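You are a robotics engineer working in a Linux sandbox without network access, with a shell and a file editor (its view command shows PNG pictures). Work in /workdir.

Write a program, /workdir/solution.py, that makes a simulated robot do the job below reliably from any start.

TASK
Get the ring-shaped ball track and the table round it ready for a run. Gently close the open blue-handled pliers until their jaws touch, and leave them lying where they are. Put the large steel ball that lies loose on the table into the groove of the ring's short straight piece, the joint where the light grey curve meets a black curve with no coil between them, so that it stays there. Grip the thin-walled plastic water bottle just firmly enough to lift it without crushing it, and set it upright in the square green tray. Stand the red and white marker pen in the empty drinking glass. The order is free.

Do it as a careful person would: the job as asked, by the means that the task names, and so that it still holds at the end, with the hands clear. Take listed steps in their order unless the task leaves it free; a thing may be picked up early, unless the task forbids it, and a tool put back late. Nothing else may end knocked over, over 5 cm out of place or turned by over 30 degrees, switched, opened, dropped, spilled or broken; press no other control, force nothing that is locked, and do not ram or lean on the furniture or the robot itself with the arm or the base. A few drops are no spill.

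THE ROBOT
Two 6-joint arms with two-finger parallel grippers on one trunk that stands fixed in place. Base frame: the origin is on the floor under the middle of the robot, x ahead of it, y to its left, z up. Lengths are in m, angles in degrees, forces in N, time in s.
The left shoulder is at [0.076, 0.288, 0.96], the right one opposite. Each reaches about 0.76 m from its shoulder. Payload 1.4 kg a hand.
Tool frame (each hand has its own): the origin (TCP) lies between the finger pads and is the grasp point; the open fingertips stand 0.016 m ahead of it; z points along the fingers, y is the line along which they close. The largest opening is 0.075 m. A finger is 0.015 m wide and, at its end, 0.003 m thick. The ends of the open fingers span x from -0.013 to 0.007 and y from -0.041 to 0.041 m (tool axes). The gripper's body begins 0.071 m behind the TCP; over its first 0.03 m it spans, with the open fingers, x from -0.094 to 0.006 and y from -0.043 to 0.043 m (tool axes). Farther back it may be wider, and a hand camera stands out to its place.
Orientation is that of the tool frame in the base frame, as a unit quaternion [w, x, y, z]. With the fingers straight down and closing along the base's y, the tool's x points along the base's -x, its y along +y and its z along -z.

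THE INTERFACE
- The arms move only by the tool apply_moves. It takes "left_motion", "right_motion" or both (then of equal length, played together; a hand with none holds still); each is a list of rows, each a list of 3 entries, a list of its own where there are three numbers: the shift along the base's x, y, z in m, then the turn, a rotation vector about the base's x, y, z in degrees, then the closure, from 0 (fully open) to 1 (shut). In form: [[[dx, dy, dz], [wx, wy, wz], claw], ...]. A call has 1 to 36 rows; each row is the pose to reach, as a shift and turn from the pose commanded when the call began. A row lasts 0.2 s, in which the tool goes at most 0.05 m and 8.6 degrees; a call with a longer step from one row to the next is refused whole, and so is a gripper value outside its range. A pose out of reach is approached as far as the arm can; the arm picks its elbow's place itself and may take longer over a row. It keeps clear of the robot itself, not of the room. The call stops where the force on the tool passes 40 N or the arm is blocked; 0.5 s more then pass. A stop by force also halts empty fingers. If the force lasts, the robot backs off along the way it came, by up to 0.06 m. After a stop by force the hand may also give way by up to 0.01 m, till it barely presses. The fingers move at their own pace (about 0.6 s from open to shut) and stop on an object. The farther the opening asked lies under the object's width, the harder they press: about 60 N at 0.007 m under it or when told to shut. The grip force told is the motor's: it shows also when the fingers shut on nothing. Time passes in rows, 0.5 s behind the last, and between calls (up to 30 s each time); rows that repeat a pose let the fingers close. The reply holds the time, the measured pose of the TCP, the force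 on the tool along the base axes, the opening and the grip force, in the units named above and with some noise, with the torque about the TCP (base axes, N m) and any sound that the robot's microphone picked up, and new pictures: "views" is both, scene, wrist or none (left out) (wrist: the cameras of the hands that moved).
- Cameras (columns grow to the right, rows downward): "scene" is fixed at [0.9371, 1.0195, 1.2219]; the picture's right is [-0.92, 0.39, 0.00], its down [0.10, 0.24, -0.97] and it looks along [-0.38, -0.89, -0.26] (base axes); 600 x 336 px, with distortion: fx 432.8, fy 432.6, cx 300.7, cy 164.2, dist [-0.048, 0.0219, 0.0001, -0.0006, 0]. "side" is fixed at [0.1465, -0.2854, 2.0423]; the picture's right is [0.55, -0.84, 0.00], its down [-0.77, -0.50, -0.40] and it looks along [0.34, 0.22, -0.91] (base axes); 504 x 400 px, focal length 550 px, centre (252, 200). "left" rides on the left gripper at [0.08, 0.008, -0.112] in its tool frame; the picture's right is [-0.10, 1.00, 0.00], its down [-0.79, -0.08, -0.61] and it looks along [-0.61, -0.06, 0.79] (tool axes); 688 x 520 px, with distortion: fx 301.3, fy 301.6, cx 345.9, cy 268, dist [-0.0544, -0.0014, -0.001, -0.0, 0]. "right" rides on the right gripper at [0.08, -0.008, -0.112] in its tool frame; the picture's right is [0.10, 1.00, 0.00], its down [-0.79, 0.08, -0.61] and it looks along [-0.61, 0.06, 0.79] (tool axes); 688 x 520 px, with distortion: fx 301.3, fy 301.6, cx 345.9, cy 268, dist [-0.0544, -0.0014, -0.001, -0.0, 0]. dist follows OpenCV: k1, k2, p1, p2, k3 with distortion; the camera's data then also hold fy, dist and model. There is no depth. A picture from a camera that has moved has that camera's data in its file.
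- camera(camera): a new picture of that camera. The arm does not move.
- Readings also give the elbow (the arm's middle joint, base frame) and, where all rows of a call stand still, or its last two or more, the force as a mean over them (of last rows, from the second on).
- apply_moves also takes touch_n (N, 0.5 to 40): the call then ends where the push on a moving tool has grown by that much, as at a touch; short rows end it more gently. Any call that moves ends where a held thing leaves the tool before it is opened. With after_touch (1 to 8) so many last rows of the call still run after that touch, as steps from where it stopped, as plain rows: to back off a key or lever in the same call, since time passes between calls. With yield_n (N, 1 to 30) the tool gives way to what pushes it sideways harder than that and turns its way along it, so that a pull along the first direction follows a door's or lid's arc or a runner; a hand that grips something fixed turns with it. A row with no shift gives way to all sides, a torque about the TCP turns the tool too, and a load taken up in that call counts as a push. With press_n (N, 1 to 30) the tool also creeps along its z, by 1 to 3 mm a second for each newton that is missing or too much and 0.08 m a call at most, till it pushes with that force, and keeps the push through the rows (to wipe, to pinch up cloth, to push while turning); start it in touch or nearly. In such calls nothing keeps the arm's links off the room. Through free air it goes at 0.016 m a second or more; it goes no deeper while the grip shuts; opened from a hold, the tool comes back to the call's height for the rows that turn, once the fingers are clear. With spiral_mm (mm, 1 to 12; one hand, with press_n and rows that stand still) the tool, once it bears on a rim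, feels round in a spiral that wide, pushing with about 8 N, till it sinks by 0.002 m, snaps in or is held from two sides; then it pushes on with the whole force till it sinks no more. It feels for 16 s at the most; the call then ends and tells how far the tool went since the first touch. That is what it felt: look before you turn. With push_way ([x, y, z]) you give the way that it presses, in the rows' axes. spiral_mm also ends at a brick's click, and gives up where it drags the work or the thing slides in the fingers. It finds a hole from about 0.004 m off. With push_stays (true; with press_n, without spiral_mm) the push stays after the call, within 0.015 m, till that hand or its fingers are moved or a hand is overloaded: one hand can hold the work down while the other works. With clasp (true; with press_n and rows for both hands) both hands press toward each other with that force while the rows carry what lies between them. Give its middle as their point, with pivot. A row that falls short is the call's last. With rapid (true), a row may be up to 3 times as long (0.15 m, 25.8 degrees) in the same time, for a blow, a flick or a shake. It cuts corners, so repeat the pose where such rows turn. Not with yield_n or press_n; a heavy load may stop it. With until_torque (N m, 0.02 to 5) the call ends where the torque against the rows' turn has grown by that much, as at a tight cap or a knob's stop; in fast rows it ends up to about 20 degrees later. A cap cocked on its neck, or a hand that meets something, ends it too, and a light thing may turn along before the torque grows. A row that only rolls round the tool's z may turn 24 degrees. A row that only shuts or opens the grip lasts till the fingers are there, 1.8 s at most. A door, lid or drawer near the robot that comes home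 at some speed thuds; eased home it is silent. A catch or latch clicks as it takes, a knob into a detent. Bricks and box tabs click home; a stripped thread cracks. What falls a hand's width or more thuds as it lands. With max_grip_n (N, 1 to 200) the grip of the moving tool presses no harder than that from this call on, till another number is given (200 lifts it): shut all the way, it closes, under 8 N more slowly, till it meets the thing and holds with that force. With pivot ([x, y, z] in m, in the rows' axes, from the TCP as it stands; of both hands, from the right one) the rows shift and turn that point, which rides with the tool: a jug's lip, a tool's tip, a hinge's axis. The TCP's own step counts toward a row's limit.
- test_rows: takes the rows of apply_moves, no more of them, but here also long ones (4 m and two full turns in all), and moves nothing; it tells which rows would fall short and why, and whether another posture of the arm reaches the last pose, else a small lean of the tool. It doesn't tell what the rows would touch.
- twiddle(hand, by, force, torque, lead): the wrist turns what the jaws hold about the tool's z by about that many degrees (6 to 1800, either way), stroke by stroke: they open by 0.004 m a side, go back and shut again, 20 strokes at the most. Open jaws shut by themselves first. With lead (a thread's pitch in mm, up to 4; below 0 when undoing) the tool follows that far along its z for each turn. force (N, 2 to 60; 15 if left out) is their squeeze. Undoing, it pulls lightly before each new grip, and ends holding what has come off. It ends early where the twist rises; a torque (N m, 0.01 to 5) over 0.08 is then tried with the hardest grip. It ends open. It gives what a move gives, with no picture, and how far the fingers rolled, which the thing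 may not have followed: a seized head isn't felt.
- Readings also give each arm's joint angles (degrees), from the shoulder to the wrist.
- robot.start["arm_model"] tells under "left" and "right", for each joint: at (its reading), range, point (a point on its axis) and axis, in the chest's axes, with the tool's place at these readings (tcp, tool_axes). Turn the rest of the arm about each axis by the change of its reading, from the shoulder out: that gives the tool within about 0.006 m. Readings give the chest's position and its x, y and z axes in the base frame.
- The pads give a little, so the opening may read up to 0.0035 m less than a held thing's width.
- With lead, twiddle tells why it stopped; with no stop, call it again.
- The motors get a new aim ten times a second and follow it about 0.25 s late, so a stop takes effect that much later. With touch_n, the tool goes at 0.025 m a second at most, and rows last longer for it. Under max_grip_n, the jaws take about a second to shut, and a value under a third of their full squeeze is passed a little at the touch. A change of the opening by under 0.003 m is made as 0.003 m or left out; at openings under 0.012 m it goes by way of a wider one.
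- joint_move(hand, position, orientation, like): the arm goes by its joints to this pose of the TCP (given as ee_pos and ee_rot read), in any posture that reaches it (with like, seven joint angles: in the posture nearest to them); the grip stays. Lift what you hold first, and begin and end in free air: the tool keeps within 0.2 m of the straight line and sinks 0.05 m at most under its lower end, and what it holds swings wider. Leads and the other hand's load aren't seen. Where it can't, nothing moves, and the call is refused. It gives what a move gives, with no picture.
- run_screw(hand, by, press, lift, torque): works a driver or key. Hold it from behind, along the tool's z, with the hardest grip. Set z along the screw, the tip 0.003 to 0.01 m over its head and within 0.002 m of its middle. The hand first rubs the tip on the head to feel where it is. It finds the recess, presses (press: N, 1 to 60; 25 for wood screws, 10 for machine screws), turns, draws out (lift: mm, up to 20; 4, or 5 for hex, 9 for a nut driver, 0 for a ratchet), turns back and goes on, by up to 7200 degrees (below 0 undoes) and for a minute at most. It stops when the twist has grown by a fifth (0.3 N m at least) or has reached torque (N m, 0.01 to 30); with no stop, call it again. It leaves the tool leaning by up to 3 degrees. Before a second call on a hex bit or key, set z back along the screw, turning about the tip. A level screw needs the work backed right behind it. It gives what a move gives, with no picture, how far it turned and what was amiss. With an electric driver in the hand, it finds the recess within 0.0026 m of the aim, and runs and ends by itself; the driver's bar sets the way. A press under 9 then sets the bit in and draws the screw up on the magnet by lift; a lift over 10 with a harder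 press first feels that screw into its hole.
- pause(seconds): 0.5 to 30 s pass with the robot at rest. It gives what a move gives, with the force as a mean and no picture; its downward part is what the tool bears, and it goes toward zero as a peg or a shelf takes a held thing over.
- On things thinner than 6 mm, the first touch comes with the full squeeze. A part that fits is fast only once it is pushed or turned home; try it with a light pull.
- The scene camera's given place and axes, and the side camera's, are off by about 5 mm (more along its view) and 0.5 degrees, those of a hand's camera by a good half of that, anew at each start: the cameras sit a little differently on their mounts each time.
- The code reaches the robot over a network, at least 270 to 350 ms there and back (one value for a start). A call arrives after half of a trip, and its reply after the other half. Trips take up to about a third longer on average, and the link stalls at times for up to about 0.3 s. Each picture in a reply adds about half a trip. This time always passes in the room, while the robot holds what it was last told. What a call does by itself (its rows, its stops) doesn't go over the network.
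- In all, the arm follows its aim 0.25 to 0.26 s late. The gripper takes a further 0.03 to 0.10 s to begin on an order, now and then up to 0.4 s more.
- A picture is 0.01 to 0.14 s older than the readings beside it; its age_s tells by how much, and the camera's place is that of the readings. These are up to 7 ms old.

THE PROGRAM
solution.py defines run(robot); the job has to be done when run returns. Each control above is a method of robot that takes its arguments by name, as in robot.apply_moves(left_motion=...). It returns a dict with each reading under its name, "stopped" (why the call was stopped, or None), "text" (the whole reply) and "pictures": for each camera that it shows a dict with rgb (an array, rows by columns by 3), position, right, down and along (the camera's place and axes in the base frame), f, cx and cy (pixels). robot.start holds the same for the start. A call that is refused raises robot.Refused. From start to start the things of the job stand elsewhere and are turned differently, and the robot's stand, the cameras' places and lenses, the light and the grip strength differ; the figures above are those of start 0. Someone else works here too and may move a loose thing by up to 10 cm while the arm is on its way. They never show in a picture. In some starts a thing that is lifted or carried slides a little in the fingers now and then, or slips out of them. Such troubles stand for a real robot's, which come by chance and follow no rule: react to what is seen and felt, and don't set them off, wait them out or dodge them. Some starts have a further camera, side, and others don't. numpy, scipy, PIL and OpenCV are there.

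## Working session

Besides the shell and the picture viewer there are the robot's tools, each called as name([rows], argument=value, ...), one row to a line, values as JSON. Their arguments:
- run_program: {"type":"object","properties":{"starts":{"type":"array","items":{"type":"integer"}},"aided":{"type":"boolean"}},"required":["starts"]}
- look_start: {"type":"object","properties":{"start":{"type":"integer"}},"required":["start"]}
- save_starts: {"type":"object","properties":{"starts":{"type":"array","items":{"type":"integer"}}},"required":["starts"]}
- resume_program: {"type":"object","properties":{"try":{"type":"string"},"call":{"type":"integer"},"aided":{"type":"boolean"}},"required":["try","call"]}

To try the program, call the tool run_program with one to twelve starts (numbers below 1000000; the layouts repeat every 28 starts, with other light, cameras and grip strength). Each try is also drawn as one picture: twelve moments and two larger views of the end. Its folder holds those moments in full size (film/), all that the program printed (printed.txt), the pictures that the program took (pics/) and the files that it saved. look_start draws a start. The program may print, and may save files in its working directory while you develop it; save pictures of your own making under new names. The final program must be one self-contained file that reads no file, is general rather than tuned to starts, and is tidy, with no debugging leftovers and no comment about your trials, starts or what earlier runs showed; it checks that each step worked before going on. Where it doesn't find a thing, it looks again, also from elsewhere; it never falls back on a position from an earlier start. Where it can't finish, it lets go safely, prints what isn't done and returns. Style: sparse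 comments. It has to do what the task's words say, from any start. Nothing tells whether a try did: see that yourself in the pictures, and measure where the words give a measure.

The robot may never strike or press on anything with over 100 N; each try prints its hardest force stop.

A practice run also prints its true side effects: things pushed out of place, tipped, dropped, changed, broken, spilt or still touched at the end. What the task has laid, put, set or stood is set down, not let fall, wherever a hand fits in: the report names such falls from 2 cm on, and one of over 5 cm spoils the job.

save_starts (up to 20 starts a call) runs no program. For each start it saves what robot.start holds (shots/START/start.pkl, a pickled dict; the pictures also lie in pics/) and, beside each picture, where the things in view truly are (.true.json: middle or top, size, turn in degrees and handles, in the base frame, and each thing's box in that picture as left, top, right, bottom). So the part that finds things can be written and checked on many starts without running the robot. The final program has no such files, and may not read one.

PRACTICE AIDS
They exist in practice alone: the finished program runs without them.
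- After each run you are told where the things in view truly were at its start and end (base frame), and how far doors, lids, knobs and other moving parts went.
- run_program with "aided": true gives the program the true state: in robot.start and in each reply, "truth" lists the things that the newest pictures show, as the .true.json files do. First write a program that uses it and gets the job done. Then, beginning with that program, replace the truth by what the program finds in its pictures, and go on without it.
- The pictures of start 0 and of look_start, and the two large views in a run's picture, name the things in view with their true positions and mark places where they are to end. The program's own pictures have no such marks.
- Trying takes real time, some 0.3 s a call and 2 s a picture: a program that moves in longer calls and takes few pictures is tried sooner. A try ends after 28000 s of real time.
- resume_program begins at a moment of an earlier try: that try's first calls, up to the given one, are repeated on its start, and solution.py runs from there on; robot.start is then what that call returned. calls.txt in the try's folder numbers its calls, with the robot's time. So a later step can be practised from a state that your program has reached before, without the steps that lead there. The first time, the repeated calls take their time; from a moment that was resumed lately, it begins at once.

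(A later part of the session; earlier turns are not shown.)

```bash
cd /workdir; cat src/c_see.py src/d_solids.py
```

```text
# ---------------------------------------------------------------- finding things

@dataclass
class Thing:
    at: np.ndarray
    yaw: float = 0.0
    score: float = 0.0
    opening: float = 0.0

    def point(self, x, y=0.0, z=0.0):
        return self.at + turn(2, self.yaw) @ [x, y, z]


def tint(view):
    """Log colours relative to the wood."""
    logs = np.log(cv2.GaussianBlur(view.rgb.astype(np.float32), (0, 0), 0.6) + 10)
    some = logs[::4, ::4][view.layer(unhidden)[::4, ::4] > 0]
    r, g, b = some.T
    wood = (r - g > 0.04) & (r - g < 0.35) & (g - b > 0.02) & (g - b < 0.5) & (g > 4.3) & (r < 5.55)
    usual = np.median(some[wood], 0) if wood.sum() > 300 else np.log([190, 155, 130], dtype=np.float32)
    return np.moveaxis(logs - usual, -1, 0)


def ramp(value, low, high):
    return np.clip((value - low) / (high - low), 0, 1)


def red(view):
    r, g, b = view.layer(tint)
    return ramp(r - g, 0.15, 0.5) * ramp(g - b, 0.45, 0.25)


def green(view):
    r, g, b = view.layer(tint)
    return ramp(g - r, 0.3, 0.7) * ramp(g - b, -0.2, -0.05)


def blue(view):
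    r, g, b = view.layer(tint)
    return ramp(b - g, 0.3, 0.7)


def yellow(view):
    r, g, b = view.layer(tint)
    return ramp(g - b, 0.2, 0.6) * ramp(g - r, 0.3, 0.18)


def pale(view):
    r, g, b = view.layer(tint)
    return ramp(b - r, 0.05, 0.35)


def black(view):
    return ramp(view.layer(tint)[1], -0.5, -1.0)


def grey(view):
    return view.layer(pale) * (1 - view.layer(black))


def solid(view):
    return np.maximum(view.layer(pale), view.layer(black))


def hairline(view):
    return ramp(cv2.morphologyEx(view.layer(tint)[1], cv2.MORPH_BLACKHAT, np.ones((7, 7), np.uint8)), 0.03, 0.3)


# A pattern is a list of (layer, height, weight, points): where, in the thing's own frame, the layer
# should show (weight above 0) or should not (weight below 0).

def beside(curve, *offsets):
    """The curve moved to its left by each offset."""
    left = unit(np.gradient(curve, axis=0))[:, ::-1] * [-1, 1]
    return np.concatenate([curve + offset * left for offset in offsets])


def edge(layer, height, curve, offsets, weight=1.0):
    """The layer shows to the left of the curve and not to its right."""
    return [(layer, height, side * weight, beside(curve, *side * np.array(offsets))) for side in (1, -1)]


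def stretch(x0, x1, y=0.0, count=8):
    return np.c_[np.linspace(x0, x1, count), np.full(count, y)]


def tray_pattern():
    sides = [stretch(-0.043, 0.043, -TRAY_HALF, 5) @ turn(2, a)[:2, :2] for a in (0, 90, 180, 270)]
    pattern = [(green, 0.01, 4, circle(0.035, 12)), (green, 0.01, -4, circle(0.085, 12))]
    return pattern + [part for z in (0, TRAY_TOP) for side in sides for part in edge(green, z, side, (0.001, 0.003))]


def bottle_pattern():
    pattern = [(yellow, BOTTLE_TOP - 0.009, 2, circle(0.008, 8)), (yellow, BOTTLE_TOP - 0.009, -2, circle(0.04))]
    for z in (BOTTLE_TOP, BOTTLE_TOP - 0.02):
        pattern += [(yellow, z, 1, circle(0.0135)), (yellow, z, -1, circle(0.0175))]
    return pattern


def glass_pattern():
    around = np.r_[circle(GLASS_RADIUS - 0.004, 40), circle(GLASS_RADIUS + 0.004, 40)]
    return [(hairline, GLASS_TOP, 1, circle(GLASS_RADIUS, 60)), (hairline, GLASS_TOP, -1, around)]


def ball_pattern():
    # The ball mirrors the wood in its lower part, so its pale patch lies above its middle.
    patch, around = np.r_[circle(0.002, 6), circle(0.004, 12)], np.r_[circle(0.009), circle(0.012), circle(0.017)]
    return [(pale, 0.0125, 1, patch), (solid, 0.0125, -2, around)]


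def pen_pattern():
    cap, barrel = stretch(0.026, 0.066), stretch(-0.056, 0.016)
    ends = grid([-0.072, 0.072, -0.075, 0.075], [-0.004, 0.004])
    return [(red, PEN_RADIUS, 3, beside(cap, -0.007, -0.003, 0.003, 0.007)),
            (red, PEN_RADIUS, -2, beside(cap, -0.014, -0.011, 0.011, 0.014)),
            (red, PEN_RADIUS, 1, grid([-0.066, -0.063], [-0.004, 0.004])), (red, PEN_RADIUS, -1, ends),
            (red, PEN_RADIUS, -1, grid([-0.057, 0.018], [-0.004, 0.004])),
            (grey, PEN_RADIUS, 2, beside(barrel, -0.006, -0.002, 0.002, 0.006)),
            (grey, PEN_RADIUS, -2, beside(barrel, -0.014, -0.011, 0.011, 0.014))]


def pliers_handles(opening):
    handle = HANDLE @ turn(2, opening / 2)[:2, :2]
    return handle, handle * [1, -1]


def pliers_pattern(opening):
    pattern = []
    for handle in pliers_handles(opening):
        beyond = [2 * handle[0] - handle[1], 2.5 * handle[-1] - 1.5 * handle[-2]]
        pattern += [(blue, 0.005, 1, beside(handle, -0.003, 0, 0.003)),
                    (blue, 0.005, -1, np.r_[beside(handle, -0.0075, 0.0075), beyond])]
    return pattern


def track(inward, part, arc=38):
    """A line along the groove, moved inward; the origin is the middle of the straight piece."""
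    if part == "straight":
        return stretch(-STRAIGHT / 2, STRAIGHT / 2, inward, 4)
    angles = np.linspace(*{"black": (-90 - arc, -100), "grey": (-87, arc - 90)}[part], 8)
    centre = [-STRAIGHT / 2 if part == "black" else STRAIGHT / 2, CURVE_RADIUS]
    return centre + (CURVE_RADIUS - inward) * level(angles)[:, :2]


def ring_pattern():
    both = [np.concatenate([track(y, part, 60) for part in ("black", "straight", "grey")]) for y in (-0.055, 0.05)]
    joint = [grid(-STRAIGHT / 2 + side * np.array([0.003, 0.007, 0.012]), [-0.028, -0.02]) for side in (-1, 1)]
    return [(black, 0.045, 2, beside(track(-0.005, "black", 60), -0.02, 0, 0.015)), (solid, 0.035, -2, both[0]),
            (grey, 0.045, 2, beside(track(-0.005, "grey", 60), -0.02, 0, 0.015)), (solid, 0.035, -2, both[1]),
            (black, 0.048, 1, joint[0]), (black, 0.048, -1, joint[1])]


def groove_pattern():
    """The corners of the track's cross-section are its outline from one side or another."""
    pattern = []
    for inward, height, side in TRACK_CORNERS:
        line = np.concatenate([track(inward, part) for part in ("black", "straight", "grey")])
        pattern += edge(solid, height, line[::side], (0.0008, 0.002))
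    for inward, height in ((-0.028, 0.046), (-0.018, 0.055), (0.018, 0.044)):
        pattern += edge(black, height, grid([-STRAIGHT / 2], [inward - 0.003, inward + 0.003]), (0.001, 0.003, 0.006), 0.2)
    return pattern


def top_view(views, layer, points):
    """Evidence, from -1 to 1, that the layer shows at these points; 0 where they are hidden."""
    total, count = 0, 0
    for view in views:
        pixels = view.project(points).astype(np.float32)
        seen = cv2.remap(view.layer(unhidden), pixels, None, cv2.INTER_NEAREST)
        total = total + seen * (2 * cv2.remap(view.layer(layer), pixels, None, cv2.INTER_LINEAR) - 1)
        count = count + seen
    return total / (np.maximum(count, 1) + np.float32(0.05 * (len(views) - 1)))


def search(patterns, views, centre, reach, step, yaws, allowed=None):
    """The best fit within reach of the centre; patterns maps each opening to its pattern."""
    margin = int(max(norm(part[3]).max() for pattern in patterns.values() for part in pattern) / step) + 2
    size = 2 * int(reach / step) + 1
    ticks = step * (np.arange(size + 2 * margin) - size // 2 - margin)
    plane = (centre + np.stack(np.broadcast_arrays(ticks[:, None], ticks, 0), -1)).astype(np.float32)
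    places = plane[margin:-margin, margin:-margin]
    barred = 0 if allowed is None else 2 * ~allowed(places)
    maps, best = {}, Thing(centre, score=-9)
    for (opening, pattern), yaw in product(patterns.items(), yaws):
        scores = np.zeros((size, size), np.float32)
        for layer, height, weight, points in pattern:
            if (layer, height) not in maps:
                maps[layer, height] = top_view(views, layer, plane + height * UP)
            cells = np.round(points @ turn(2, yaw)[:2, :2].T / step).astype(int) + margin
            scores += weight / len(cells) * sum(maps[layer, height][i:i + size, j:j + size] for i, j in cells)
        scores = scores / sum(abs(part[2]) for part in pattern) - barred
        cell = np.unravel_index(scores.argmax(), scores.shape)
        if scores[cell] > best.score:
            best = Thing(places[cell].astype(float), float(yaw), float(scores[cell]), opening)
    return best


def spot(view, layer, point, radius):
    """The ray to the patch of a layer that is the size of a ball of this radius and lies near the point."""
    size = radius * view.focal[0] / norm(point - view.at)
    _, _, stats, middles = cv2.connectedComponentsWithStats((view.layer(layer) * view.layer(unhidden) > 0.5).astype(np.uint8))
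    misses = np.where(np.abs(np.log(stats[:, 4] / (np.pi * size**2))) < 1, norm(middles - view.project(point)), np.inf)
    return view.axes @ view.local_rays(middles[misses.argmin()])[0] if misses.min() < 1.5 * size else None


@dataclass
class Kind:
    patterns: dict
    turns: float = 0
    least: float = 0.4
    fine: dict = None


KINDS = {
    "ring": Kind({0: ring_pattern()}, 360, 0.4, {0: groove_pattern()}),
    "tray": Kind({0: tray_pattern()}, 90, 0.3),
    "bottle": Kind({0: bottle_pattern()}, 0, 0.3),
    "glass": Kind({0: glass_pattern()}, 0, 0.2),
    "pen": Kind({0: pen_pattern()}, 360, 0.4),
    "pliers": Kind({a: pliers_pattern(a) for a in (3, 14, 25)}, 360, 0.4, {a: pliers_pattern(a) for a in range(-2, 33, 2)}),
    "ball": Kind({0: ball_pattern()}, 0, 0.62),
}


def find(name, views, centre, reach, allowed=None):
    kind = KINDS[name]
    rough = search(kind.patterns, views, centre, reach, 0.003 if kind.turns else 0.0015,
                   np.arange(0, max(kind.turns, 1), 5), allowed)
    if rough.score < kind.least:
        return None
    yaws = rough.yaw + (np.arange(-5, 5.1, 0.5) if kind.turns else np.zeros(1))
    thing = search(kind.fine or kind.patterns, views, rough.at, 0.009, 0.0006, yaws)
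    thing.score = rough.score
    return thing


# ---------------------------------------------------------------- obstacles

# The robot is covered by balls (x, y, z, radius); a solid is a function that gives the distance to it.
FINGER = np.array([[x, radius, z, radius]
                   for z, back, radius in ((0.014, -0.007, 0.002), (0.007, -0.012, 0.002), (-0.003, -0.02, 0.003),
                                           (-0.015, -0.032, 0.004), (-0.029, -0.05, 0.007), (-0.046, -0.082, 0.012))
                   for x in np.linspace(back + radius, 0.007 - radius, 3 if z > -0.01 else 4)])
PALM = np.r_[grid(np.linspace(-0.082, -0.006, 4), np.linspace(-0.038, 0.038, 4), [-0.073], [0.015]),
             grid([-0.044], [0], [-0.1, -0.125, -0.15, -0.175], [0.032]), [[-0.083, 0, -0.098, 0.02]],
             grid([0.02, 0.05], [0], [-0.13], [0.015]), grid([0.086], [-0.008, 0.008], [-0.12], [0.019])]
UPPER_ARM_BALLS = grid([0], [0], [0.1, 0.18, 0.264], [0.05])
FOREARM_BALLS = np.r_[grid([0.05, 0.1, 0.15, 0.2], [0], [0.06], [0.042]), [[0.245, 0, 0.06, 0.04]]]
WRIST_BALLS = np.array([[0, 0, -0.074, 0.038], [0.065, 0, -0.074, 0.036], [0.04, 0, -0.03, 0.03]])
NO_LOAD = np.zeros((0, 4))
BOTTLE_BALLS = np.r_[np.c_[circle(0.026, 10), np.full((10, 2), 0.006)], grid([0], [0], np.arange(0.032, 0.13, 0.024), [0.033]),
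                     [[0, 0, 0.16, 0.025], [0, 0, 0.198, 0.02]]]
PEN_BALLS = grid([0], [0], np.linspace(0.009, 2 * PEN_HALF - 0.009, 11), [0.01])


def moved(balls, p, r):
    centres = p[..., None, :] + balls[:, :3] @ np.swapaxes(r, -1, -2)
    return np.concatenate([centres, np.broadcast_to(balls[:, 3:], centres.shape[:-1] + (1,))], -1)


def finger_balls(gap):
    one = FINGER + [0, gap / 2, 0, 0]
    return np.r_[one, one * [1, -1, 1, 1]]


def post(a, b, radius, height, wall=None):
    """An upright solid around the line from a to b on the table; hollow if its wall's thickness is given."""
    def distance(points):
        along, offset = (b - a)[:2], (points - a)[..., :2]
        share = np.clip(offset @ along / (along @ along + 1e-12), 0, 1)
        side = norm(offset - share[..., None] * along) - radius
        side = side if wall is None else np.abs(side + wall / 2) - wall / 2
        above = points[..., 2] - a[2] - height
        return np.where((side > 0) & (above > 0), np.hypot(side, above), np.maximum(side, above))

    return distance


def track_solid(ring):
    corners = np.array(TRACK_CORNERS)[:, :2]
    normals = unit(np.diff(corners, axis=0))[:, ::-1] * [-1, 1]

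    def distance(points):
        local = (points - ring.point(0, CURVE_RADIUS + STRAIGHT / 2)) @ turn(2, ring.yaw)
        inward = CURVE_RADIUS - norm(np.maximum(np.abs(local[..., :2]) - STRAIGHT / 2, 0))
        section = np.stack([inward, local[..., 2]], -1)
        return (section @ normals.T - np.sum(corners[:-1] * normals, 1)).max(-1)

    return distance


def solids_of(name, thing):
    point, at = thing.point, thing.at
    if name == "ring":
        reach = CURVE_RADIUS + STRAIGHT / 2
        coils = [point(-reach, reach), point(reach, reach), point(0, 2 * reach)]
        return [track_solid(thing), post(point(0, reach), point(0, reach), 0.11, 0.07),
                post(point(-0.031, -0.013), point(-0.031, -0.02), 0.007, 0.073),
                post(point(-0.031, 0.019), point(-0.031, 0.019), 0.007, 0.06)] + [post(c, c, 0.045, 0.08) for c in coils]
    if name == "tray":
        corners = [point(*corner) for corner in (TRAY_HALF - 0.002) * np.array([[1, 1], [1, -1], [-1, -1], [-1, 1]])]
        return [post(corners[k - 1], corners[k], 0.002, TRAY_TOP) for k in range(4)]
    if name == "bottle":
        return [post(at, at, radius, height) for radius, height in ((BOTTLE_RADIUS, 0.14), (0.027, 0.17), (0.018, BOTTLE_TOP))]
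    if name == "glass":
        return [post(at, at, GLASS_RADIUS + 0.001, GLASS_TOP, wall=0.004)]
    if name == "pen":
        return [post(point(-0.06), point(0.06), PEN_RADIUS, 2 * PEN_RADIUS)]
    if name == "standing pen":
        return [post(point(0.02), point(0.05), 0.014, 0.135)]
    if name == "ball":
        return [post(at, at, BALL_RADIUS, 2 * BALL_RADIUS)]
    handles = [[point(*handle[k]) for k in (0, 4, 7, -1)] for handle in pliers_handles(thing.opening)]
    return [post(at, point(0.034), 0.01, 0.008)] + [post(h[k], h[k + 1], 0.005, 0.01) for h in handles for k in range(3)]


def balls_solid(balls):
    def distance(points):
        squares = np.sum(points**2, -1)[..., None] - 2 * points @ balls[:, :3].T + np.sum(balls[:, :3] ** 2, 1)
        return (np.sqrt(np.abs(squares)) - balls[:, 3]).min(-1)

    return distance


def clearance(balls, solids):
    return np.min([(solid(balls[..., :3]) - balls[..., 3]).min(-1) for solid in solids], 0)
```

```bash
cd /workdir; cat src/e_arm.py src/f_job.py
```

```text
# ---------------------------------------------------------------- moving the arms

FULL_GAP = 0.075
PARK = [-20, 0, 92, 76, 0, 0]
# How far a joint's command has to lead it, going down and going up (degrees); refined as the arm moves.
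USUAL_LEAD = np.array([[-0.2, -0.9, -0.9, -0.4, -0.3, -0.25], [0.2, 0.7, 0.3, 0.7, 0.3, 0.25]])
GIVE = np.array([0.72, 0.72, 0.72, 5, 5, 5])  # degrees per N m


def slack(q):
    """Degrees to the nearest joint limit; below 0 where out of reach."""
    return np.nan_to_num(np.minimum(q - LOWER, UPPER - q).min(-1), nan=-99)


class Arm:
    def __init__(self, job, hand):
        self.job, self.hand = job, hand
        self.errors = ARM_USUAL
        self.command = self.joints
        self.leads = USUAL_LEAD.copy()
        self.last_way = np.zeros(6)
        self.closure = 0.0
        self.load, self.weight = NO_LOAD, 0.0
        self.picked_at = self.way_out = None

    @property
    def joints(self):
        return from_reading(self.hand, self.job.reading[self.hand + "_joint angles"])

    @property
    def gap(self):
        return self.job.reading[self.hand + "_finger_gap"]

    @property
    def other(self):
        return self.job.arms[HANDS[self.hand == "left"]]

    def pose(self, q=None):
        return true_pose(self.hand, self.errors, self.joints if q is None else q)

    def solve(self, p, r):
        q = inverse(self.hand, p - base_shift(self.hand, self.errors), r)
        return q - joint_error(self.errors, q - self.errors[:6])

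    def sag(self, q):
        """How far the command has to lead the joints for each newton that hangs on the tool."""
        rise = forward(self.hand, q[..., None, :] + 0.01 * np.eye(6))[0][..., 2] - forward(self.hand, q)[0][..., 2:]
        return GIVE * np.degrees(rise / 0.01)

    def lead(self):
        return self.command - self.joints - self.weight * self.sag(self.joints)

    def balls(self, q, on_tool):
        shift = base_shift(self.hand, self.errors)
        parts = zip((UPPER_ARM_BALLS, FOREARM_BALLS, WRIST_BALLS, on_tool), links(self.hand, q + joint_error(self.errors, q)))
        return np.concatenate([moved(balls, p + shift, r) for balls, (p, r) in parts], -2)

    def body(self, q=None):
        return self.balls(self.joints if q is None else q, np.r_[PALM, finger_balls(self.gap), self.load])

    def obstacles(self, but=()):
        return self.job.solids(but) + [balls_solid(self.other.body() + [0, 0, 0, 0.01])]

    def line(self, start, p, r, steps=20):
        p0, r0 = self.pose(start)
        share = np.linspace(0, 1, steps)[:, None]
        return self.solve(p0 + share * (p - p0), rotmat(share * rotvec(r @ r0.T)) @ r0)

    def rate(self, p, r, away, gap, touched=()):
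        """Cost of going straight from p + away to each pose; the fingers alone may come near what is touched."""
        q = self.solve(p + np.linspace(0, 1, 4)[:, None, None] * away, r)
        margin = slack(q).min(0)
        able, room = margin > 3, np.full(len(p), -1.0)
        if able.any():
            fingers = moved(finger_balls(gap), *self.pose(q[:, able]))
            solids = self.obstacles(but=("table",) + tuple(touched))
            room[able] = np.minimum(clearance(fingers, solids) + 0.003,
                                    clearance(self.balls(q[:, able], PALM), self.obstacles())).min(0)
        cost = 3 * ramp(room, 0.025, 0.005) ** 2 + ramp(margin, 15, 3) ** 2
        return np.where(room > 0.005, cost, np.inf)

    def route(self, goal, start=None, straight=False, safe=0.03):
        """Legs of a clear way to the goal posture; straight legs keep a load upright."""
        start = self.joints if start is None else start
        random, solids = np.random.default_rng(0), self.obstacles()
        share = random.choice([0, 0.25, 0.5, 0.75, 1], (150, 1))
        spread = random.choice([0.3, 1], (150, 1))
        if straight:
            (p0, p1), (r0, r1) = self.pose(np.array([start, goal]))
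            aside = spread * np.c_[random.normal(0, 0.07, (150, 2)), random.uniform(0, 0.16, 150)]
            vias = self.solve(p0 + share * (p1 - p0) + aside,
                              turn(2, random.normal(0, 8, 150)) @ rotmat(share * rotvec(r1 @ r0.T)) @ r0)
        else:
            vias = start + share * (goal - start) + spread * random.normal([0, -15, 0, -5, 0, 0], 18, (150, 6))
        nodes = np.r_[[start, goal], vias[slack(vias) > 3]]
        room = clearance(self.body(nodes), solids)
        keep = (room > 0.6 * safe) | (np.arange(len(nodes)) < 2)
        nodes, room = nodes[keep], room[keep]
        marks = moved(grid([0, 0.08], [0], [0, -0.2], [0]), *self.pose(nodes))
        lengths = norm(marks[:, None] - marks).max(-1) + 0.0005 * np.abs(nodes[:, None] - nodes).max(-1)
        costs, legs, share = lengths + 0.05, {}, np.linspace(0, 1, 24)
        for _ in range(200):
            before, chain = dijkstra(costs, indices=1, return_predecessors=True)[1], [0]
            if before[0] < 0:
                break
            while chain[-1] != 1:
                chain.append(before[chain[-1]])
            pairs = list(zip(chain, chain[1:]))
            if all(pair in legs for pair in pairs):
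                return [legs[pair] for pair in pairs]
            for i, j in (pair for pair in pairs if pair not in legs):
                leg = self.line(nodes[i], *self.pose(nodes[j]), 24) if straight else np.linspace(nodes[i], nodes[j], 24)
                legs[i, j], legs[j, i], cost = leg, leg[::-1], np.inf
                if slack(leg[1:]).min() > -1:
                    free = clearance(self.body(leg), solids)
                    wanted = np.minimum(room[i] + 0.2 * share * lengths[i, j], room[j] + 0.2 * (1 - share) * lengths[i, j])
                    if free.min() > min(0.01, room[i] - 0.002, room[j] - 0.002):
                        cost = costs[i, j] + 30 * max(0, np.max(np.minimum(wanted, safe) - free))
                costs[i, j] = costs[j, i] = cost
        raise Failed(f"no clear way for the {self.hand} arm")

    def send(self, commands, closures=None, **options):
        p0, r0 = forward(self.hand, self.command)
        p, r = forward(self.hand, commands)
        closures = np.broadcast_to(self.closure if closures is None else closures, len(commands))
        rows = zip((p - p0).tolist(), np.degrees(rotvec(r @ r0.T)).tolist(), closures.tolist())
        reply = self.job.call("apply_moves", **{self.hand + "_motion": [list(row) for row in rows]}, **options)
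        if reply["stopped"]:
            reached = np.r_[[self.command], commands]
            self.command = reached[norm(reached - self.joints).argmin()]
            raise Failed(f"the {self.hand} arm stopped: {reply['stopped']}")
        self.command = commands[-1]

    def follow(self, path, pace=1.0, kick=1.0):
        """Plays a path of postures, easing in and out, with the command leading the joints by their friction."""
        if slack(path[1:]).min() < -3:
            raise Failed(f"out of the {self.hand} arm's reach")
        lead, path = self.lead(), np.r_[[self.joints], path[1:]]
        change = path[-1] - path[len(path) // 2 - 1]
        way = np.sign(change) * (np.abs(change) > 0.04)
        anew = (way != 0) & ((way != self.last_way) | (np.abs(change) > 3))
        usual = np.where(way > 0, self.leads[1], self.leads[0])
        path = path + self.weight * self.sag(path) + lead
        path += kick * anew * (usual - lead) * ramp(np.linspace(0, 1, len(path)), 0, 0.4)[:, None]
        p, r = forward(self.hand, path)
        turned = np.degrees(norm(rotvec(r[1:] @ np.swapaxes(r[:-1], 1, 2))))
        progress = np.r_[0, np.cumsum(np.maximum(norm(np.diff(p, axis=0)) / 0.042, turned / 6.5) / pace + 1e-6)]
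        pieces = int(np.ceil(progress[-1] / 16))
        t = np.linspace(0, 1, int(1.5 * progress[-1] / pieces) + 3)[1:]
        for piece in range(pieces):
            marks = (piece + t * t * (3 - 2 * t)) * progress[-1] / pieces
            self.send(np.stack([np.interp(marks, progress, joint) for joint in path.T], 1))
        self.last_way = np.where(way != 0, way, self.last_way)
        return way * (np.abs(change) > 1)

    def glide(self, path, pace=1.0):
        """Follows a path through free air, and learns the joints' friction from it."""
        way = self.follow(path, pace)
        for row, sign in enumerate((-1, 1)):
            seen = np.clip(self.lead(), -2.5, 2.5)
            self.leads[row] += 0.5 * (way == sign) * (seen - self.leads[row])

    def travel(self, goal, pace=1.0, **options):
        if np.abs(goal - self.joints).max() > 1.5:
            for leg in self.route(goal, **options):
                self.glide(leg, pace)

    def approach(self, p, r):
        """Goes to a pose in free air, to which the hand returns when it backs out."""
        self.travel(self.solve(p, r))
        self.way_out = p, r

    def back_out(self):
        way_out, self.way_out = self.way_out, None
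        if way_out:
            self.slide(*way_out, 0.3)

    def hold(self, load):
        self.load, self.picked_at = load, self.pose()

    def bear(self, weight):
        """Takes up a weight, or hands it over to what it stands on."""
        self.send(np.linspace(self.command, self.command + (weight - self.weight) * self.sag(self.joints), 13)[1:])
        self.weight = weight

    def slide(self, p, r, pace=0.4):
        self.glide(self.line(self.joints, p, r), pace)

    def reach(self, p, r, within=0.0015, pace=0.4):
        """Goes straight to a pose, and corrects what friction leaves over."""
        self.slide(p, r, pace)
        for n in range(6):
            self.rest()
            if norm(self.pose()[0] - p) < within * (1 + n / 4):
                break
            self.follow(self.line(self.joints, p, r, 4), 0.3, kick=0.85 ** (n + 1))

    def lower(self, p, r, within=0.0012):
        """Comes down to a pose at which something may touch, without forcing it."""
        for n in range(4):
            self.follow(self.line(self.joints, p, r, 8), 0.15, kick=1.0 if n == 0 else 0.5)
            self.rest()
            if self.pose()[0][2] - p[2] < within:
                break

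    def rest(self):
        for _ in range(5):
            before = np.array(self.job.reading[self.hand + "_ee_pos"])
            if norm(self.job.call("pause", seconds=0.5)[self.hand + "_ee_pos"] - before) < 0.0006:
                break

    def park(self):
        q = mirrored(self.hand, PARK)
        if self.job.calibration:
            self.errors = self.job.calibration.errors[self.hand]
            self.travel(q)
        else:
            self.glide(np.linspace(self.joints, q, 24))
        p, r = forward(self.hand, q)
        x, y, z, w = Rotation.from_matrix(r).as_quat().tolist()
        self.job.call("joint_move", hand=self.hand, position=p.tolist(), orientation=[w, x, y, z], like=to_reading(self.hand, q))
        self.command = q

    def open(self, gap=FULL_GAP, rows=2):
        closures = np.linspace(1 - self.gap / FULL_GAP, 1 - gap / FULL_GAP, rows + 1)[1:]
        self.closure, self.load = 1 - gap / FULL_GAP, NO_LOAD
        self.send(np.tile(self.command, (rows, 1)), np.clip(closures, 0, 1))

    def squeeze(self, force):
        self.closure = 1.0
        for _ in range(6):
            before = self.gap
            self.send(np.tile(self.command, (4, 1)), max_grip_n=force)
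            if abs(before - self.gap) < 0.0005:
                break

    def look(self):
        self.rest()
        picture = self.job.robot.camera(camera=self.hand)["pictures"][self.hand]
        view = View(self.hand, picture, self.job.reading, np.r_[self.other.body(), moved(self.load, *self.pose())])
        if self.job.calibration:
            self.job.calibration.locate(view)
            self.errors = view.errors
        return view

    def look_at(self, target, unlike=(), clear_of=()):
        """A picture of a point from a viewpoint that nothing blocks, and that is unlike the given views."""
        heading, tilt, roll, distance = grid(range(0, 360, 30), (5, 20, 35, 50, 65), range(0, 360, 45), (0.25, 0.32, 0.42, 0.55)).T
        r = tool_axes(heading, tilt, roll)
        eyes = target - distance[:, None] * (r @ unit(np.array([-0.25, 0, 1])))
        q = self.solve(eyes - r @ CAMERA_AT[self.hand], r)
        q, eyes = q[slack(q) > 5], eyes[slack(q) > 5]
        solids = self.obstacles() + [balls_solid(balls) for balls in clear_of]
        sights = eyes[:, None] + np.linspace(0, 0.8, 12)[:, None] * (target - eyes)[:, None]
        opaque = [balls_solid(self.other.body())] + self.job.solids(but=set(self.job.things) - {"bottle"} | {"table"})
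        in_sight = np.min([solid(sights).min(-1) for solid in opaque], 0)
        cost = 3 * ramp(in_sight, 0.045, 0) + 3 * norm(eyes - target) + norm(unit(eyes - target)[:, :2])
        cost += 0.002 * np.abs(q - self.joints).max(-1) + np.where(clearance(self.body(q), solids) > 0.035, 0, np.inf)
        for view in unlike:
            cost += 2 * ramp(norm(unit(eyes - target) - unit(view.at - target)), 0.6, 0)
        if not np.isfinite(cost).any():
            raise Failed(f"no viewpoint for the {self.hand} camera")
        self.travel(q[cost.argmin()])
        return self.look()


# ---------------------------------------------------------------- the scene

OVERVIEW = [[48, 43, 49, 51, -33, 105], [21, 34, 56, 64, 23, -95]]
SURVEY = [[60, 5, 86, 81, -48, 86], OVERVIEW[0], [12, 22, 69, 47, 9, 107], [30, 0, 95, 65, 0, 0],
          [35, 30, 60, 75, 0, -45], OVERVIEW[1], [9, -10, 121, 11, 28, -107]]
TRUNK = post(np.array([0, -0.4, 0]), np.array([0, 0.4, 0]), 0.12, 0.88)


class Moved(Failed):
    """A thing is not where it was last seen."""


class Job:
    def __init__(self, robot):
        self.robot, self.reading = robot, robot.start
        self.calibration, self.things = None, {}
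        self.arms = {hand: Arm(self, hand) for hand in HANDS}

    def call(self, name, **arguments):
        try:
            self.reading = getattr(self.robot, name)(**arguments)
        except self.robot.Refused as refusal:
            raise Failed(f"{name} was refused: {refusal}")
        return self.reading

    def thing(self, name):
        if name not in self.things:
            raise Failed(f"the {name} is not in sight")
        return self.things[name]

    def solids(self, but=()):
        table = [] if "table" in but else [lambda points: points[..., 2] - self.calibration.table]
        return table + [TRUNK] + [solid for name, thing in self.things.items() if name not in but
                                  for solid in solids_of(name, thing)]

    def pictures_from(self, postures):
        views = []
        for arm in self.arms.values():
            arm.park()
        for arm in self.arms.values():
            for q in postures:
                arm.glide(np.linspace(arm.joints, mirrored(arm.hand, q), 24))
                views.append(arm.look())
            arm.glide(np.linspace(arm.joints, mirrored(arm.hand, PARK), 24))
        return views

    def calibrate(self):
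        for _ in range(3):
            self.calibration = None
            self.calibration = Calibration(self.pictures_from(SURVEY))
            if self.calibration.support > 400:
                break
        for arm in self.arms.values():
            arm.errors = self.calibration.errors[arm.hand]

    def look_round(self):
        views = self.pictures_from(OVERVIEW)
        middle = np.array([0.6, 0, self.calibration.table])
        self.things = {}
        for name in KINDS:
            others = self.solids(but=("table",))
            allowed = (lambda points: np.min([solid(points + 0.004 * UP) for solid in others], 0) > 0.005) if name == "ball" else None
            thing = find(name, views, middle, 0.33, allowed)
            if thing:
                self.things[name] = thing
        return views

    def confirm(self, name, views, p, r):
        """Finds a thing anew near its known place, and moves a pose along with it."""
        old = self.thing(name)
        new = find(name, views, old.at, 0.012)
        period = KINDS[name].turns or 360
        turned = new and (new.yaw - old.yaw + period / 2) % period - period / 2
        if not new or norm(new.at - old.at) > 0.012 or abs(turned) > 8:
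            raise Moved(f"the {name} is not where it was")
        self.things[name] = new
        return new.at + turn(2, turned) @ (p - old.at), turn(2, turned) @ r


def cheapest(costs, what):
    if not np.isfinite(costs).any():
        raise Failed(f"no way to {what}")
    return np.unravel_index(np.argmin(costs), np.shape(costs))


def over_table(job, centre, r, gap, lift=0.002):
    """Tool positions that have a point between the fingers and the fingertips just over the table."""
    tips = grid([-0.008, 0.007], [-gap / 2 - 0.003, gap / 2 + 0.003], [0.016])
    depth = (centre[..., 2] + (r[..., 2, :] @ tips.T).min(-1) - job.calibration.table - lift) / r[..., 2, 2]
    return centre - depth[..., None] * r[..., 2]


def come_down(arm, name, centre, r, gap):
    """Brings the open fingers down round a point of a thing on the table, after a close look at it."""
    job = arm.job
    arm.open(gap)
    arm.approach(over_table(job, centre, r, gap) + HOVER * UP, r)
    centre, r = job.confirm(name, [arm.look()], centre, r)
    p = over_table(job, centre, r, gap)
    arm.reach(p + 0.022 * UP, r)
    arm.lower(p, r)
    return centre, r


def pick_up(arm, name, centre, r, width, force):
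    centre, r = come_down(arm, name, centre, r, width + 0.018)
    arm.open(width + 0.006)
    arm.lower(over_table(arm.job, centre, r, width + 0.006), r)
    arm.squeeze(force)
    if not width - 0.005 < arm.gap < width + 0.004:
        raise Failed(f"the fingers missed the {name}")
    return arm.job.things.pop(name)
```

```bash
cd /workdir; cat src/g_tasks.py; cat dev/y2.py dev/build.sh dev/guard.py dev/rec.py dev/restore.py
```

```text
# ---------------------------------------------------------------- the four tasks

HOVER = 0.06


def close_pliers(job):
    """Pinches the jaws: squeezing the slanted handles would drive the pliers out of their place."""
    pliers, arms = job.thing("pliers"), list(job.arms.values())
    around, tilt = grid((0, 180), range(-30, 45, 5)).T
    r = tool_axes(pliers.yaw + around, tilt)
    centre, gap = pliers.point(0.024, 0, 0.005), 0.038
    p = over_table(job, centre, r, gap)
    costs = [arm.rate(p, r, HOVER * UP, gap, ["pliers"]) + np.abs(tilt) / 30 for arm in arms]
    hand, k = cheapest(costs, "reach the pliers")
    arm = arms[hand]
    come_down(arm, "pliers", centre, r[k], gap)
    arm.squeeze(5)
    arm.open(arm.gap + 0.016, rows=4)
    arm.back_out()
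    arm.look()


def seat_ball(job):
    ball, ring, arms = job.thing("ball"), job.thing("ring"), list(job.arms.values())
    width = 2 * BALL_RADIUS
    around, tilt, lean = grid((0, 180), range(-20, 50, 5), (15, 20, 25, 30)).T
    # The groove opens toward the inside of the ring, and the hand leans the same way.
    over_groove = turn(2, ring.yaw) @ turn(0, -lean) @ tool_axes(around, tilt)
    mouth = ring.point(0, 0.0025, 0.066)
    release = [arm.rate(mouth - 0.009 * over_groove[..., 2], over_groove, 0.04 * UP, width + 0.008, ["ring"])
               + np.abs(tilt) / 40 + np.abs(lean - 25) / 20 for arm in arms]
    heading, tilt, roll = grid(range(-90, 91, 15), range(0, 45, 5), (-90, -60, -30, 0, 30, 60, 90)).T
    r = tool_axes(heading, tilt, roll)
    centre = ball.point(0, 0, BALL_RADIUS)
    costs = [arm.rate(over_table(job, centre, r, width + 0.018), r, HOVER * UP, width + 0.018, ["ball"]) + tilt / 30
             + 5 * np.abs(r[:, 2, 1]) + np.abs(roll) / 300 + cost.min() for arm, cost in zip(arms, release)]
    hand, k = cheapest(costs, "bring the ball to the groove")
    arm = arms[hand]
    ball = pick_up(arm, "ball", centre, r[k], width, 15)
    p, r = arm.pose()
    depth = (ball.at[2] + BALL_RADIUS - p[2]) / r[2, 2]
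    arm.hold(np.array([[0, 0, depth, BALL_RADIUS]]))
    arm.back_out()
    r = over_groove[release[hand].argmin()]
    arm.approach(mouth - depth * r[:, 2] + 0.04 * UP, r)
    arm.look()
    p = mouth - depth * r[:, 2]
    arm.reach(p + 0.008 * UP, r)
    arm.lower(p, r)
    arm.look()
    arm.open(width + 0.008, rows=4)
    arm.rest()
    arm.back_out()
    arm.look()


def in_glass(glass, held_at, held_axes):
    """Tool poses that stand the pen in the glass, the ways out of them and their costs; held_at and held_axes
    place the pen's lower end in the tool frame."""
    heading, ahead, aside = grid(range(-90, 91, 10), (-10, 0, 8, 15, 22), (-12, 0, 12)).T
    axes = turn(2, heading) @ turn(1, ahead) @ turn(0, aside)
    along = axes[..., 2]
    foot = glass.point(0, 0, GLASS_FLOOR) - 0.04 * along * [1, 1, 0]
    r = axes @ held_axes.T
    return foot - r @ held_at, r, 0.1 * unit(along + UP), np.abs(ahead - 10) / 20 + np.abs(aside) / 15


def pen_grips(pen, end, reach, pitch, lean):
    """The point to grip and the tool's axes, for a pen whose given end is to point down."""
    axes = turn(2, pen.yaw + 90 * (1 + end)) @ turn(1, 90) @ turn(2, lean)
    centre = pen.at + PEN_RADIUS * UP + (reach - PEN_HALF)[..., None] * axes[..., 2]
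    return centre, axes @ tool_axes(0, 90 + pitch)


def plan_pen(job, pen):
    glass, arms = job.thing("glass"), list(job.arms.values())
    holds = grid((0.095, 0.108, 0.12), (-30, -20, -10, 0, 10, 20, 30, 40))
    upright = np.full((len(arms), len(holds)), np.inf)
    for (hand, arm), (k, (reach, pitch)) in product(enumerate(arms), enumerate(holds)):
        axes = tool_axes(0, 90 + pitch).T
        p, r, away, cost = in_glass(glass, 0.01 * UP - reach * axes[:, 2], axes)
        upright[hand, k] = np.min(arm.rate(p, r, away, 0.04) + cost)
    end, k, lean = grid((-1, 1), range(len(holds)), (-20, -10, 0, 10, 20)).T
    reach, pitch = holds[k.astype(int)].T
    centre, r = pen_grips(pen, end, reach, pitch, lean)
    gap = 2 * PEN_RADIUS + 0.018
    costs = [arm.rate(over_table(job, centre, r, gap), r, HOVER * UP, gap, ["pen"]) + cost[k.astype(int)]
             + np.abs(pitch) / 40 + np.abs(lean) / 12 + 10 * reach for arm, cost in zip(arms, upright)]
    hand, n = cheapest(costs, "bring the pen to the glass")
    print('   pen plan', arms[hand].hand, end[n], reach[n], pitch[n], lean[n], round(costs[hand][n], 2))
    return arms[hand], centre[n], r[n], reach[n], pitch[n]


def stand_pen(job):
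    arm, centre, r, reach, pitch = plan_pen(job, job.thing("pen"))
    pen = pick_up(arm, "pen", centre, r, 2 * PEN_RADIUS, 25)
    p, r = arm.pose()
    along = level(pen.yaw) * -np.sign(level(pen.yaw) @ r[:, 0])
    held_at = r.T @ (pen.point(0, 0, PEN_RADIUS) - PEN_HALF * along - p) * [1, 0, 1]
    along = unit(r.T @ along * [1, 0, 1])
    held_axes = np.c_[np.cross([0, 1, 0], along), [0, 1, 0], along]
    arm.hold(moved(PEN_BALLS, held_at, held_axes))
    arm.back_out()
    p, r, away, cost = in_glass(job.thing("glass"), held_at, held_axes)
    k, = cheapest(arm.rate(p, r, away, 0.04) + cost, "reach the glass")
    p, r, away = p[k], r[k], away[k]
    arm.approach(p + away, r)
    view = arm.other.look_at(job.thing("glass").point(0, 0, GLASS_TOP))
    p, r = job.confirm("glass", [view], p, r)
    arm.reach(p + 0.88 * away, r, within=0.003)
    arm.slide(p + 0.1 * away, r, 0.3)
    arm.lower(p, r, within=0.002)
    arm.other.look()
    arm.open(0.045, rows=5)
    arm.rest()
    arm.back_out()
    arm.other.look()


def bottle_grips(bottle):
    heading, tilt, height, depth = grid(range(-90, 91, 5), (70, 75, 80), (0.1, 0.112), (-0.008, 0, 0.006)).T
    r = tool_axes(heading, tilt)
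    p = bottle.at + height[:, None] * UP - depth[:, None] * r[..., 2]
    return p, r, -0.075 * level(heading), 40 * (depth + 0.008) + (80 - tilt) / 20


def in_tray(tray, bottle, p, r):
    """The grip carried over to the tray, turned to every heading."""
    spin = turn(2, np.arange(-90, 91, 5))
    return tray.at + spin @ (p - bottle.at), spin @ r


def plan_bottle(job):
    bottle, tray = job.thing("bottle"), job.thing("tray")
    p, r, away, cost = bottle_grips(bottle)
    options = [(c, arm, k) for arm in job.arms.values()
               for k, c in enumerate(arm.rate(p, r, away, FULL_GAP, ["bottle"]) + cost) if np.isfinite(c)]
    plans = []
    for c, arm, k in sorted(options, key=lambda option: option[0])[:60]:
        p1, r1 = in_tray(tray, bottle, p[k], r[k])
        back = -0.06 * unit(r1[..., 2] * [1, 1, 0])
        costs = c + np.maximum(arm.rate(p1, r1, back, FULL_GAP, ["bottle"]), arm.rate(p1, r1, 0.04 * UP, FULL_GAP, ["bottle"]))
        plans.append((costs.min(), arm, p[k], r[k], away[k]))
    k, = cheapest([plan[0] for plan in plans], "bring the bottle to the tray")
    print('   bottle plan', plans[k][1].hand, round(plans[k][0], 2), plans[k][2] - bottle.at, plans[k][3][:, 2])
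    return plans[k][1:]


def centre_on_lid(arm, bottle):
    """How far the bottle stands beside its known place, as the hand in front of it sees it."""
    view, lid = arm.look(), bottle.point(0, 0, BOTTLE_TOP - 0.01)
    ray = spot(view, yellow, lid, LID_RADIUS - 0.002)
    if ray is not None:
        off, ahead = view.at + ray * (lid[2] - view.at[2]) / ray[2] - lid, unit(ray * [1, 1, 0])
        print('   lid off', off, off @ ahead)
        if norm(off) < 0.02:
            return off - (off @ ahead) * ahead
    raise Moved("the bottle is not where it was")


def move_bottle(job):
    arm, p, r, away = plan_bottle(job)
    arm.open()
    arm.approach(p + away, r)
    aside = centre_on_lid(arm, job.thing("bottle"))
    job.thing("bottle").at += aside
    p = p + aside
    for share in (0.6, 0.3, 0):
        arm.reach(p + share * away, r, within=0.002, pace=0.2)
    arm.squeeze(BOTTLE_FORCE)
    if not 2 * BOTTLE_RADIUS - 0.01 < arm.gap < 2 * BOTTLE_RADIUS + 0.004:
        raise Failed("the fingers missed the bottle")
    bottle = job.things.pop("bottle")
    p, r = arm.pose()
    arm.hold(moved(BOTTLE_BALLS, r.T @ (bottle.at - p), r.T))
    arm.bear(BOTTLE_WEIGHT)
    arm.reach(p + 0.04 * UP, r, within=0.004, pace=0.2)
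    p, r = in_tray(job.thing("tray"), bottle, p, r)
    back = -0.06 * unit(r[..., 2] * [1, 1, 0])
    k, = cheapest(np.maximum(arm.rate(p, r, back, FULL_GAP), arm.rate(p, r, 0.04 * UP, FULL_GAP))
                  + norm(r[..., 2] - arm.pose()[1][:, 2]) / 2, "reach the tray")
    p, r, back = p[k], r[k], back[k]
    arm.travel(arm.solve(p + 0.04 * UP, r), pace=0.35, straight=True, safe=0.015)
    arm.other.look_at(job.thing("tray").at)
    arm.reach(p + 0.028 * UP, r, within=0.003, pace=0.2)
    arm.lower(p, r, within=0.004)
    arm.bear(0)
    arm.rest()
    arm.open(rows=4)
    arm.rest()
    arm.way_out = arm.pose()[0] + back, r
    arm.back_out()
    arm.other.look()
WATCHDOG=1200
def run(robot):
    import traceback
    b=Rec(robot); job=Job(b)
    try:
        b.tag='view'; job.calibrate(); print('support',round(job.calibration.support),'table',round(job.calibration.table,4))
        pickle.dump((job.calibration.errors,job.calibration.table,[(v.at,v.axes) for v in job.calibration.views]),open('cal.pkl','wb'))
        b.tag='round'; job.look_round(); print({k:round(t.score,2) for k,t in job.things.items()})
        for task in (close_pliers,seat_ball,move_bottle,stand_pen):
            b.tag=task.__name__; n=len(b.log)
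            try:
                task(job); print(b.tag,'ok',n,len(b.log))
                if task==move_bottle: job.things['bottle']=Thing(job.things['tray'].at)
            except Failed as e:
                print(b.tag,'FAILED',e,n,len(b.log))
                for a in job.arms.values():
                    a.open(); a.back_out()
            for a in job.arms.values(): a.park()
        b.tag='round'; job.look_round(); print({k:round(t.score,2) for k,t in job.things.items()})
    except Exception: traceback.print_exc()
    finally: b.save()
#!/bin/bash
# usage: dev/build.sh dev/main.py
cd /workdir; cat src/*.py dev/rec.py "$@" dev/guard.py > solution.py; python3 -c "import ast;ast.parse(open('/workdir/solution.py').read())" && echo built

_run=run
def run(robot):
    import signal, faulthandler
    def boom(*a): raise TimeoutError('watchdog')
    try:
        signal.signal(signal.SIGALRM,boom); signal.alarm(WATCHDOG)
    except Exception as e: print('no alarm',e)
    try: faulthandler.dump_traceback_later(WATCHDOG+60,exit=True)
    except Exception as e: print('no faulthandler',e)
    try: _run(robot)
    finally:
        try: signal.alarm(0); faulthandler.cancel_dump_traceback_later()
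        except Exception: pass

import pickle
class Rec:
    def __init__(s,robot):
        s.r=robot; s.Refused=robot.Refused; s.start=robot.start; s.log=[]; s.tag='start'; s.last=robot.start; s.keep('start',{},robot.start)
    def keep(s,name,args,rep):
        if 'left_ee_pos' in rep: s.last=rep
        d={k:v for k,v in s.last.items() if k.startswith(('left_','right_'))}
        d.update({k:v for k,v in rep.items() if k!='pictures'})
        d['pictures']={c:{k:(v if k!='rgb' else cv2.imencode('.png',v[...,::-1])[1]) for k,v in P.items()} for c,P in (rep.get('pictures') or {}).items() if c in HANDS}
        d['tag']=s.tag; d['call']=name; d['args']=args; s.log.append(d); return rep
    def __getattr__(s,name):
        return lambda **k: s.keep(name,k,getattr(s.r,name)(**k))
    def save(s): pickle.dump(s.log,open('log.pkl','wb'))

def restore(b,run,k):
    job=Job(b); L=pickle.load(open(f'/workdir/runs/{run}/log.pkl','rb')); V=[]
    for d in L[:k+1]:
        A=d['args']
        for c,P in d['pictures'].items():
            if d['tag'] in('view','round'): P=dict(P); P['rgb']=cv2.imdecode(P['rgb'],1)[...,::-1]; v=View(c,P,d); v.tag=d['tag']; V.append(v)
        if d['call']=='joint_move': job.arms[A['hand']].command=from_reading(A['hand'],A['like'])
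        for h,a in job.arms.items():
            if h+'_motion' in A:
                s,w,a.closure=A[h+'_motion'][-1]; p,r=forward(h,a.command); a.command=inverse(h,p+s,rotmat(np.radians(w))@r)
                if d.get('stopped'): a.command=from_reading(h,d[h+'_joint angles'])
    C=Calibration.__new__(Calibration); C.errors,C.table,P=pickle.load(open(f'/workdir/runs/{run}/cal.pkl','rb')); C.views=[v for v in V if v.tag=='view'][-14:]
    for v,(a,r) in zip(C.views,P): v.at,v.axes,v.errors=a,r,C.errors[v.hand]
    job.calibration=C; R=[v for v in V if v.tag=='round'][-4:]
    for v in R: C.locate(v)
    for h,a in job.arms.items(): a.errors=C.errors[h]
    job.things={n:t for n in KINDS if (t:=find(n,R,np.array([.6,0,C.table]),.33))}
    return job
def tru(job,name): return [(t.get('centre',t.get('top')),t.get('now',t.get('tilt',t.get('yaw')))) for t in job.reading['truth'] if t['name']==name]
```

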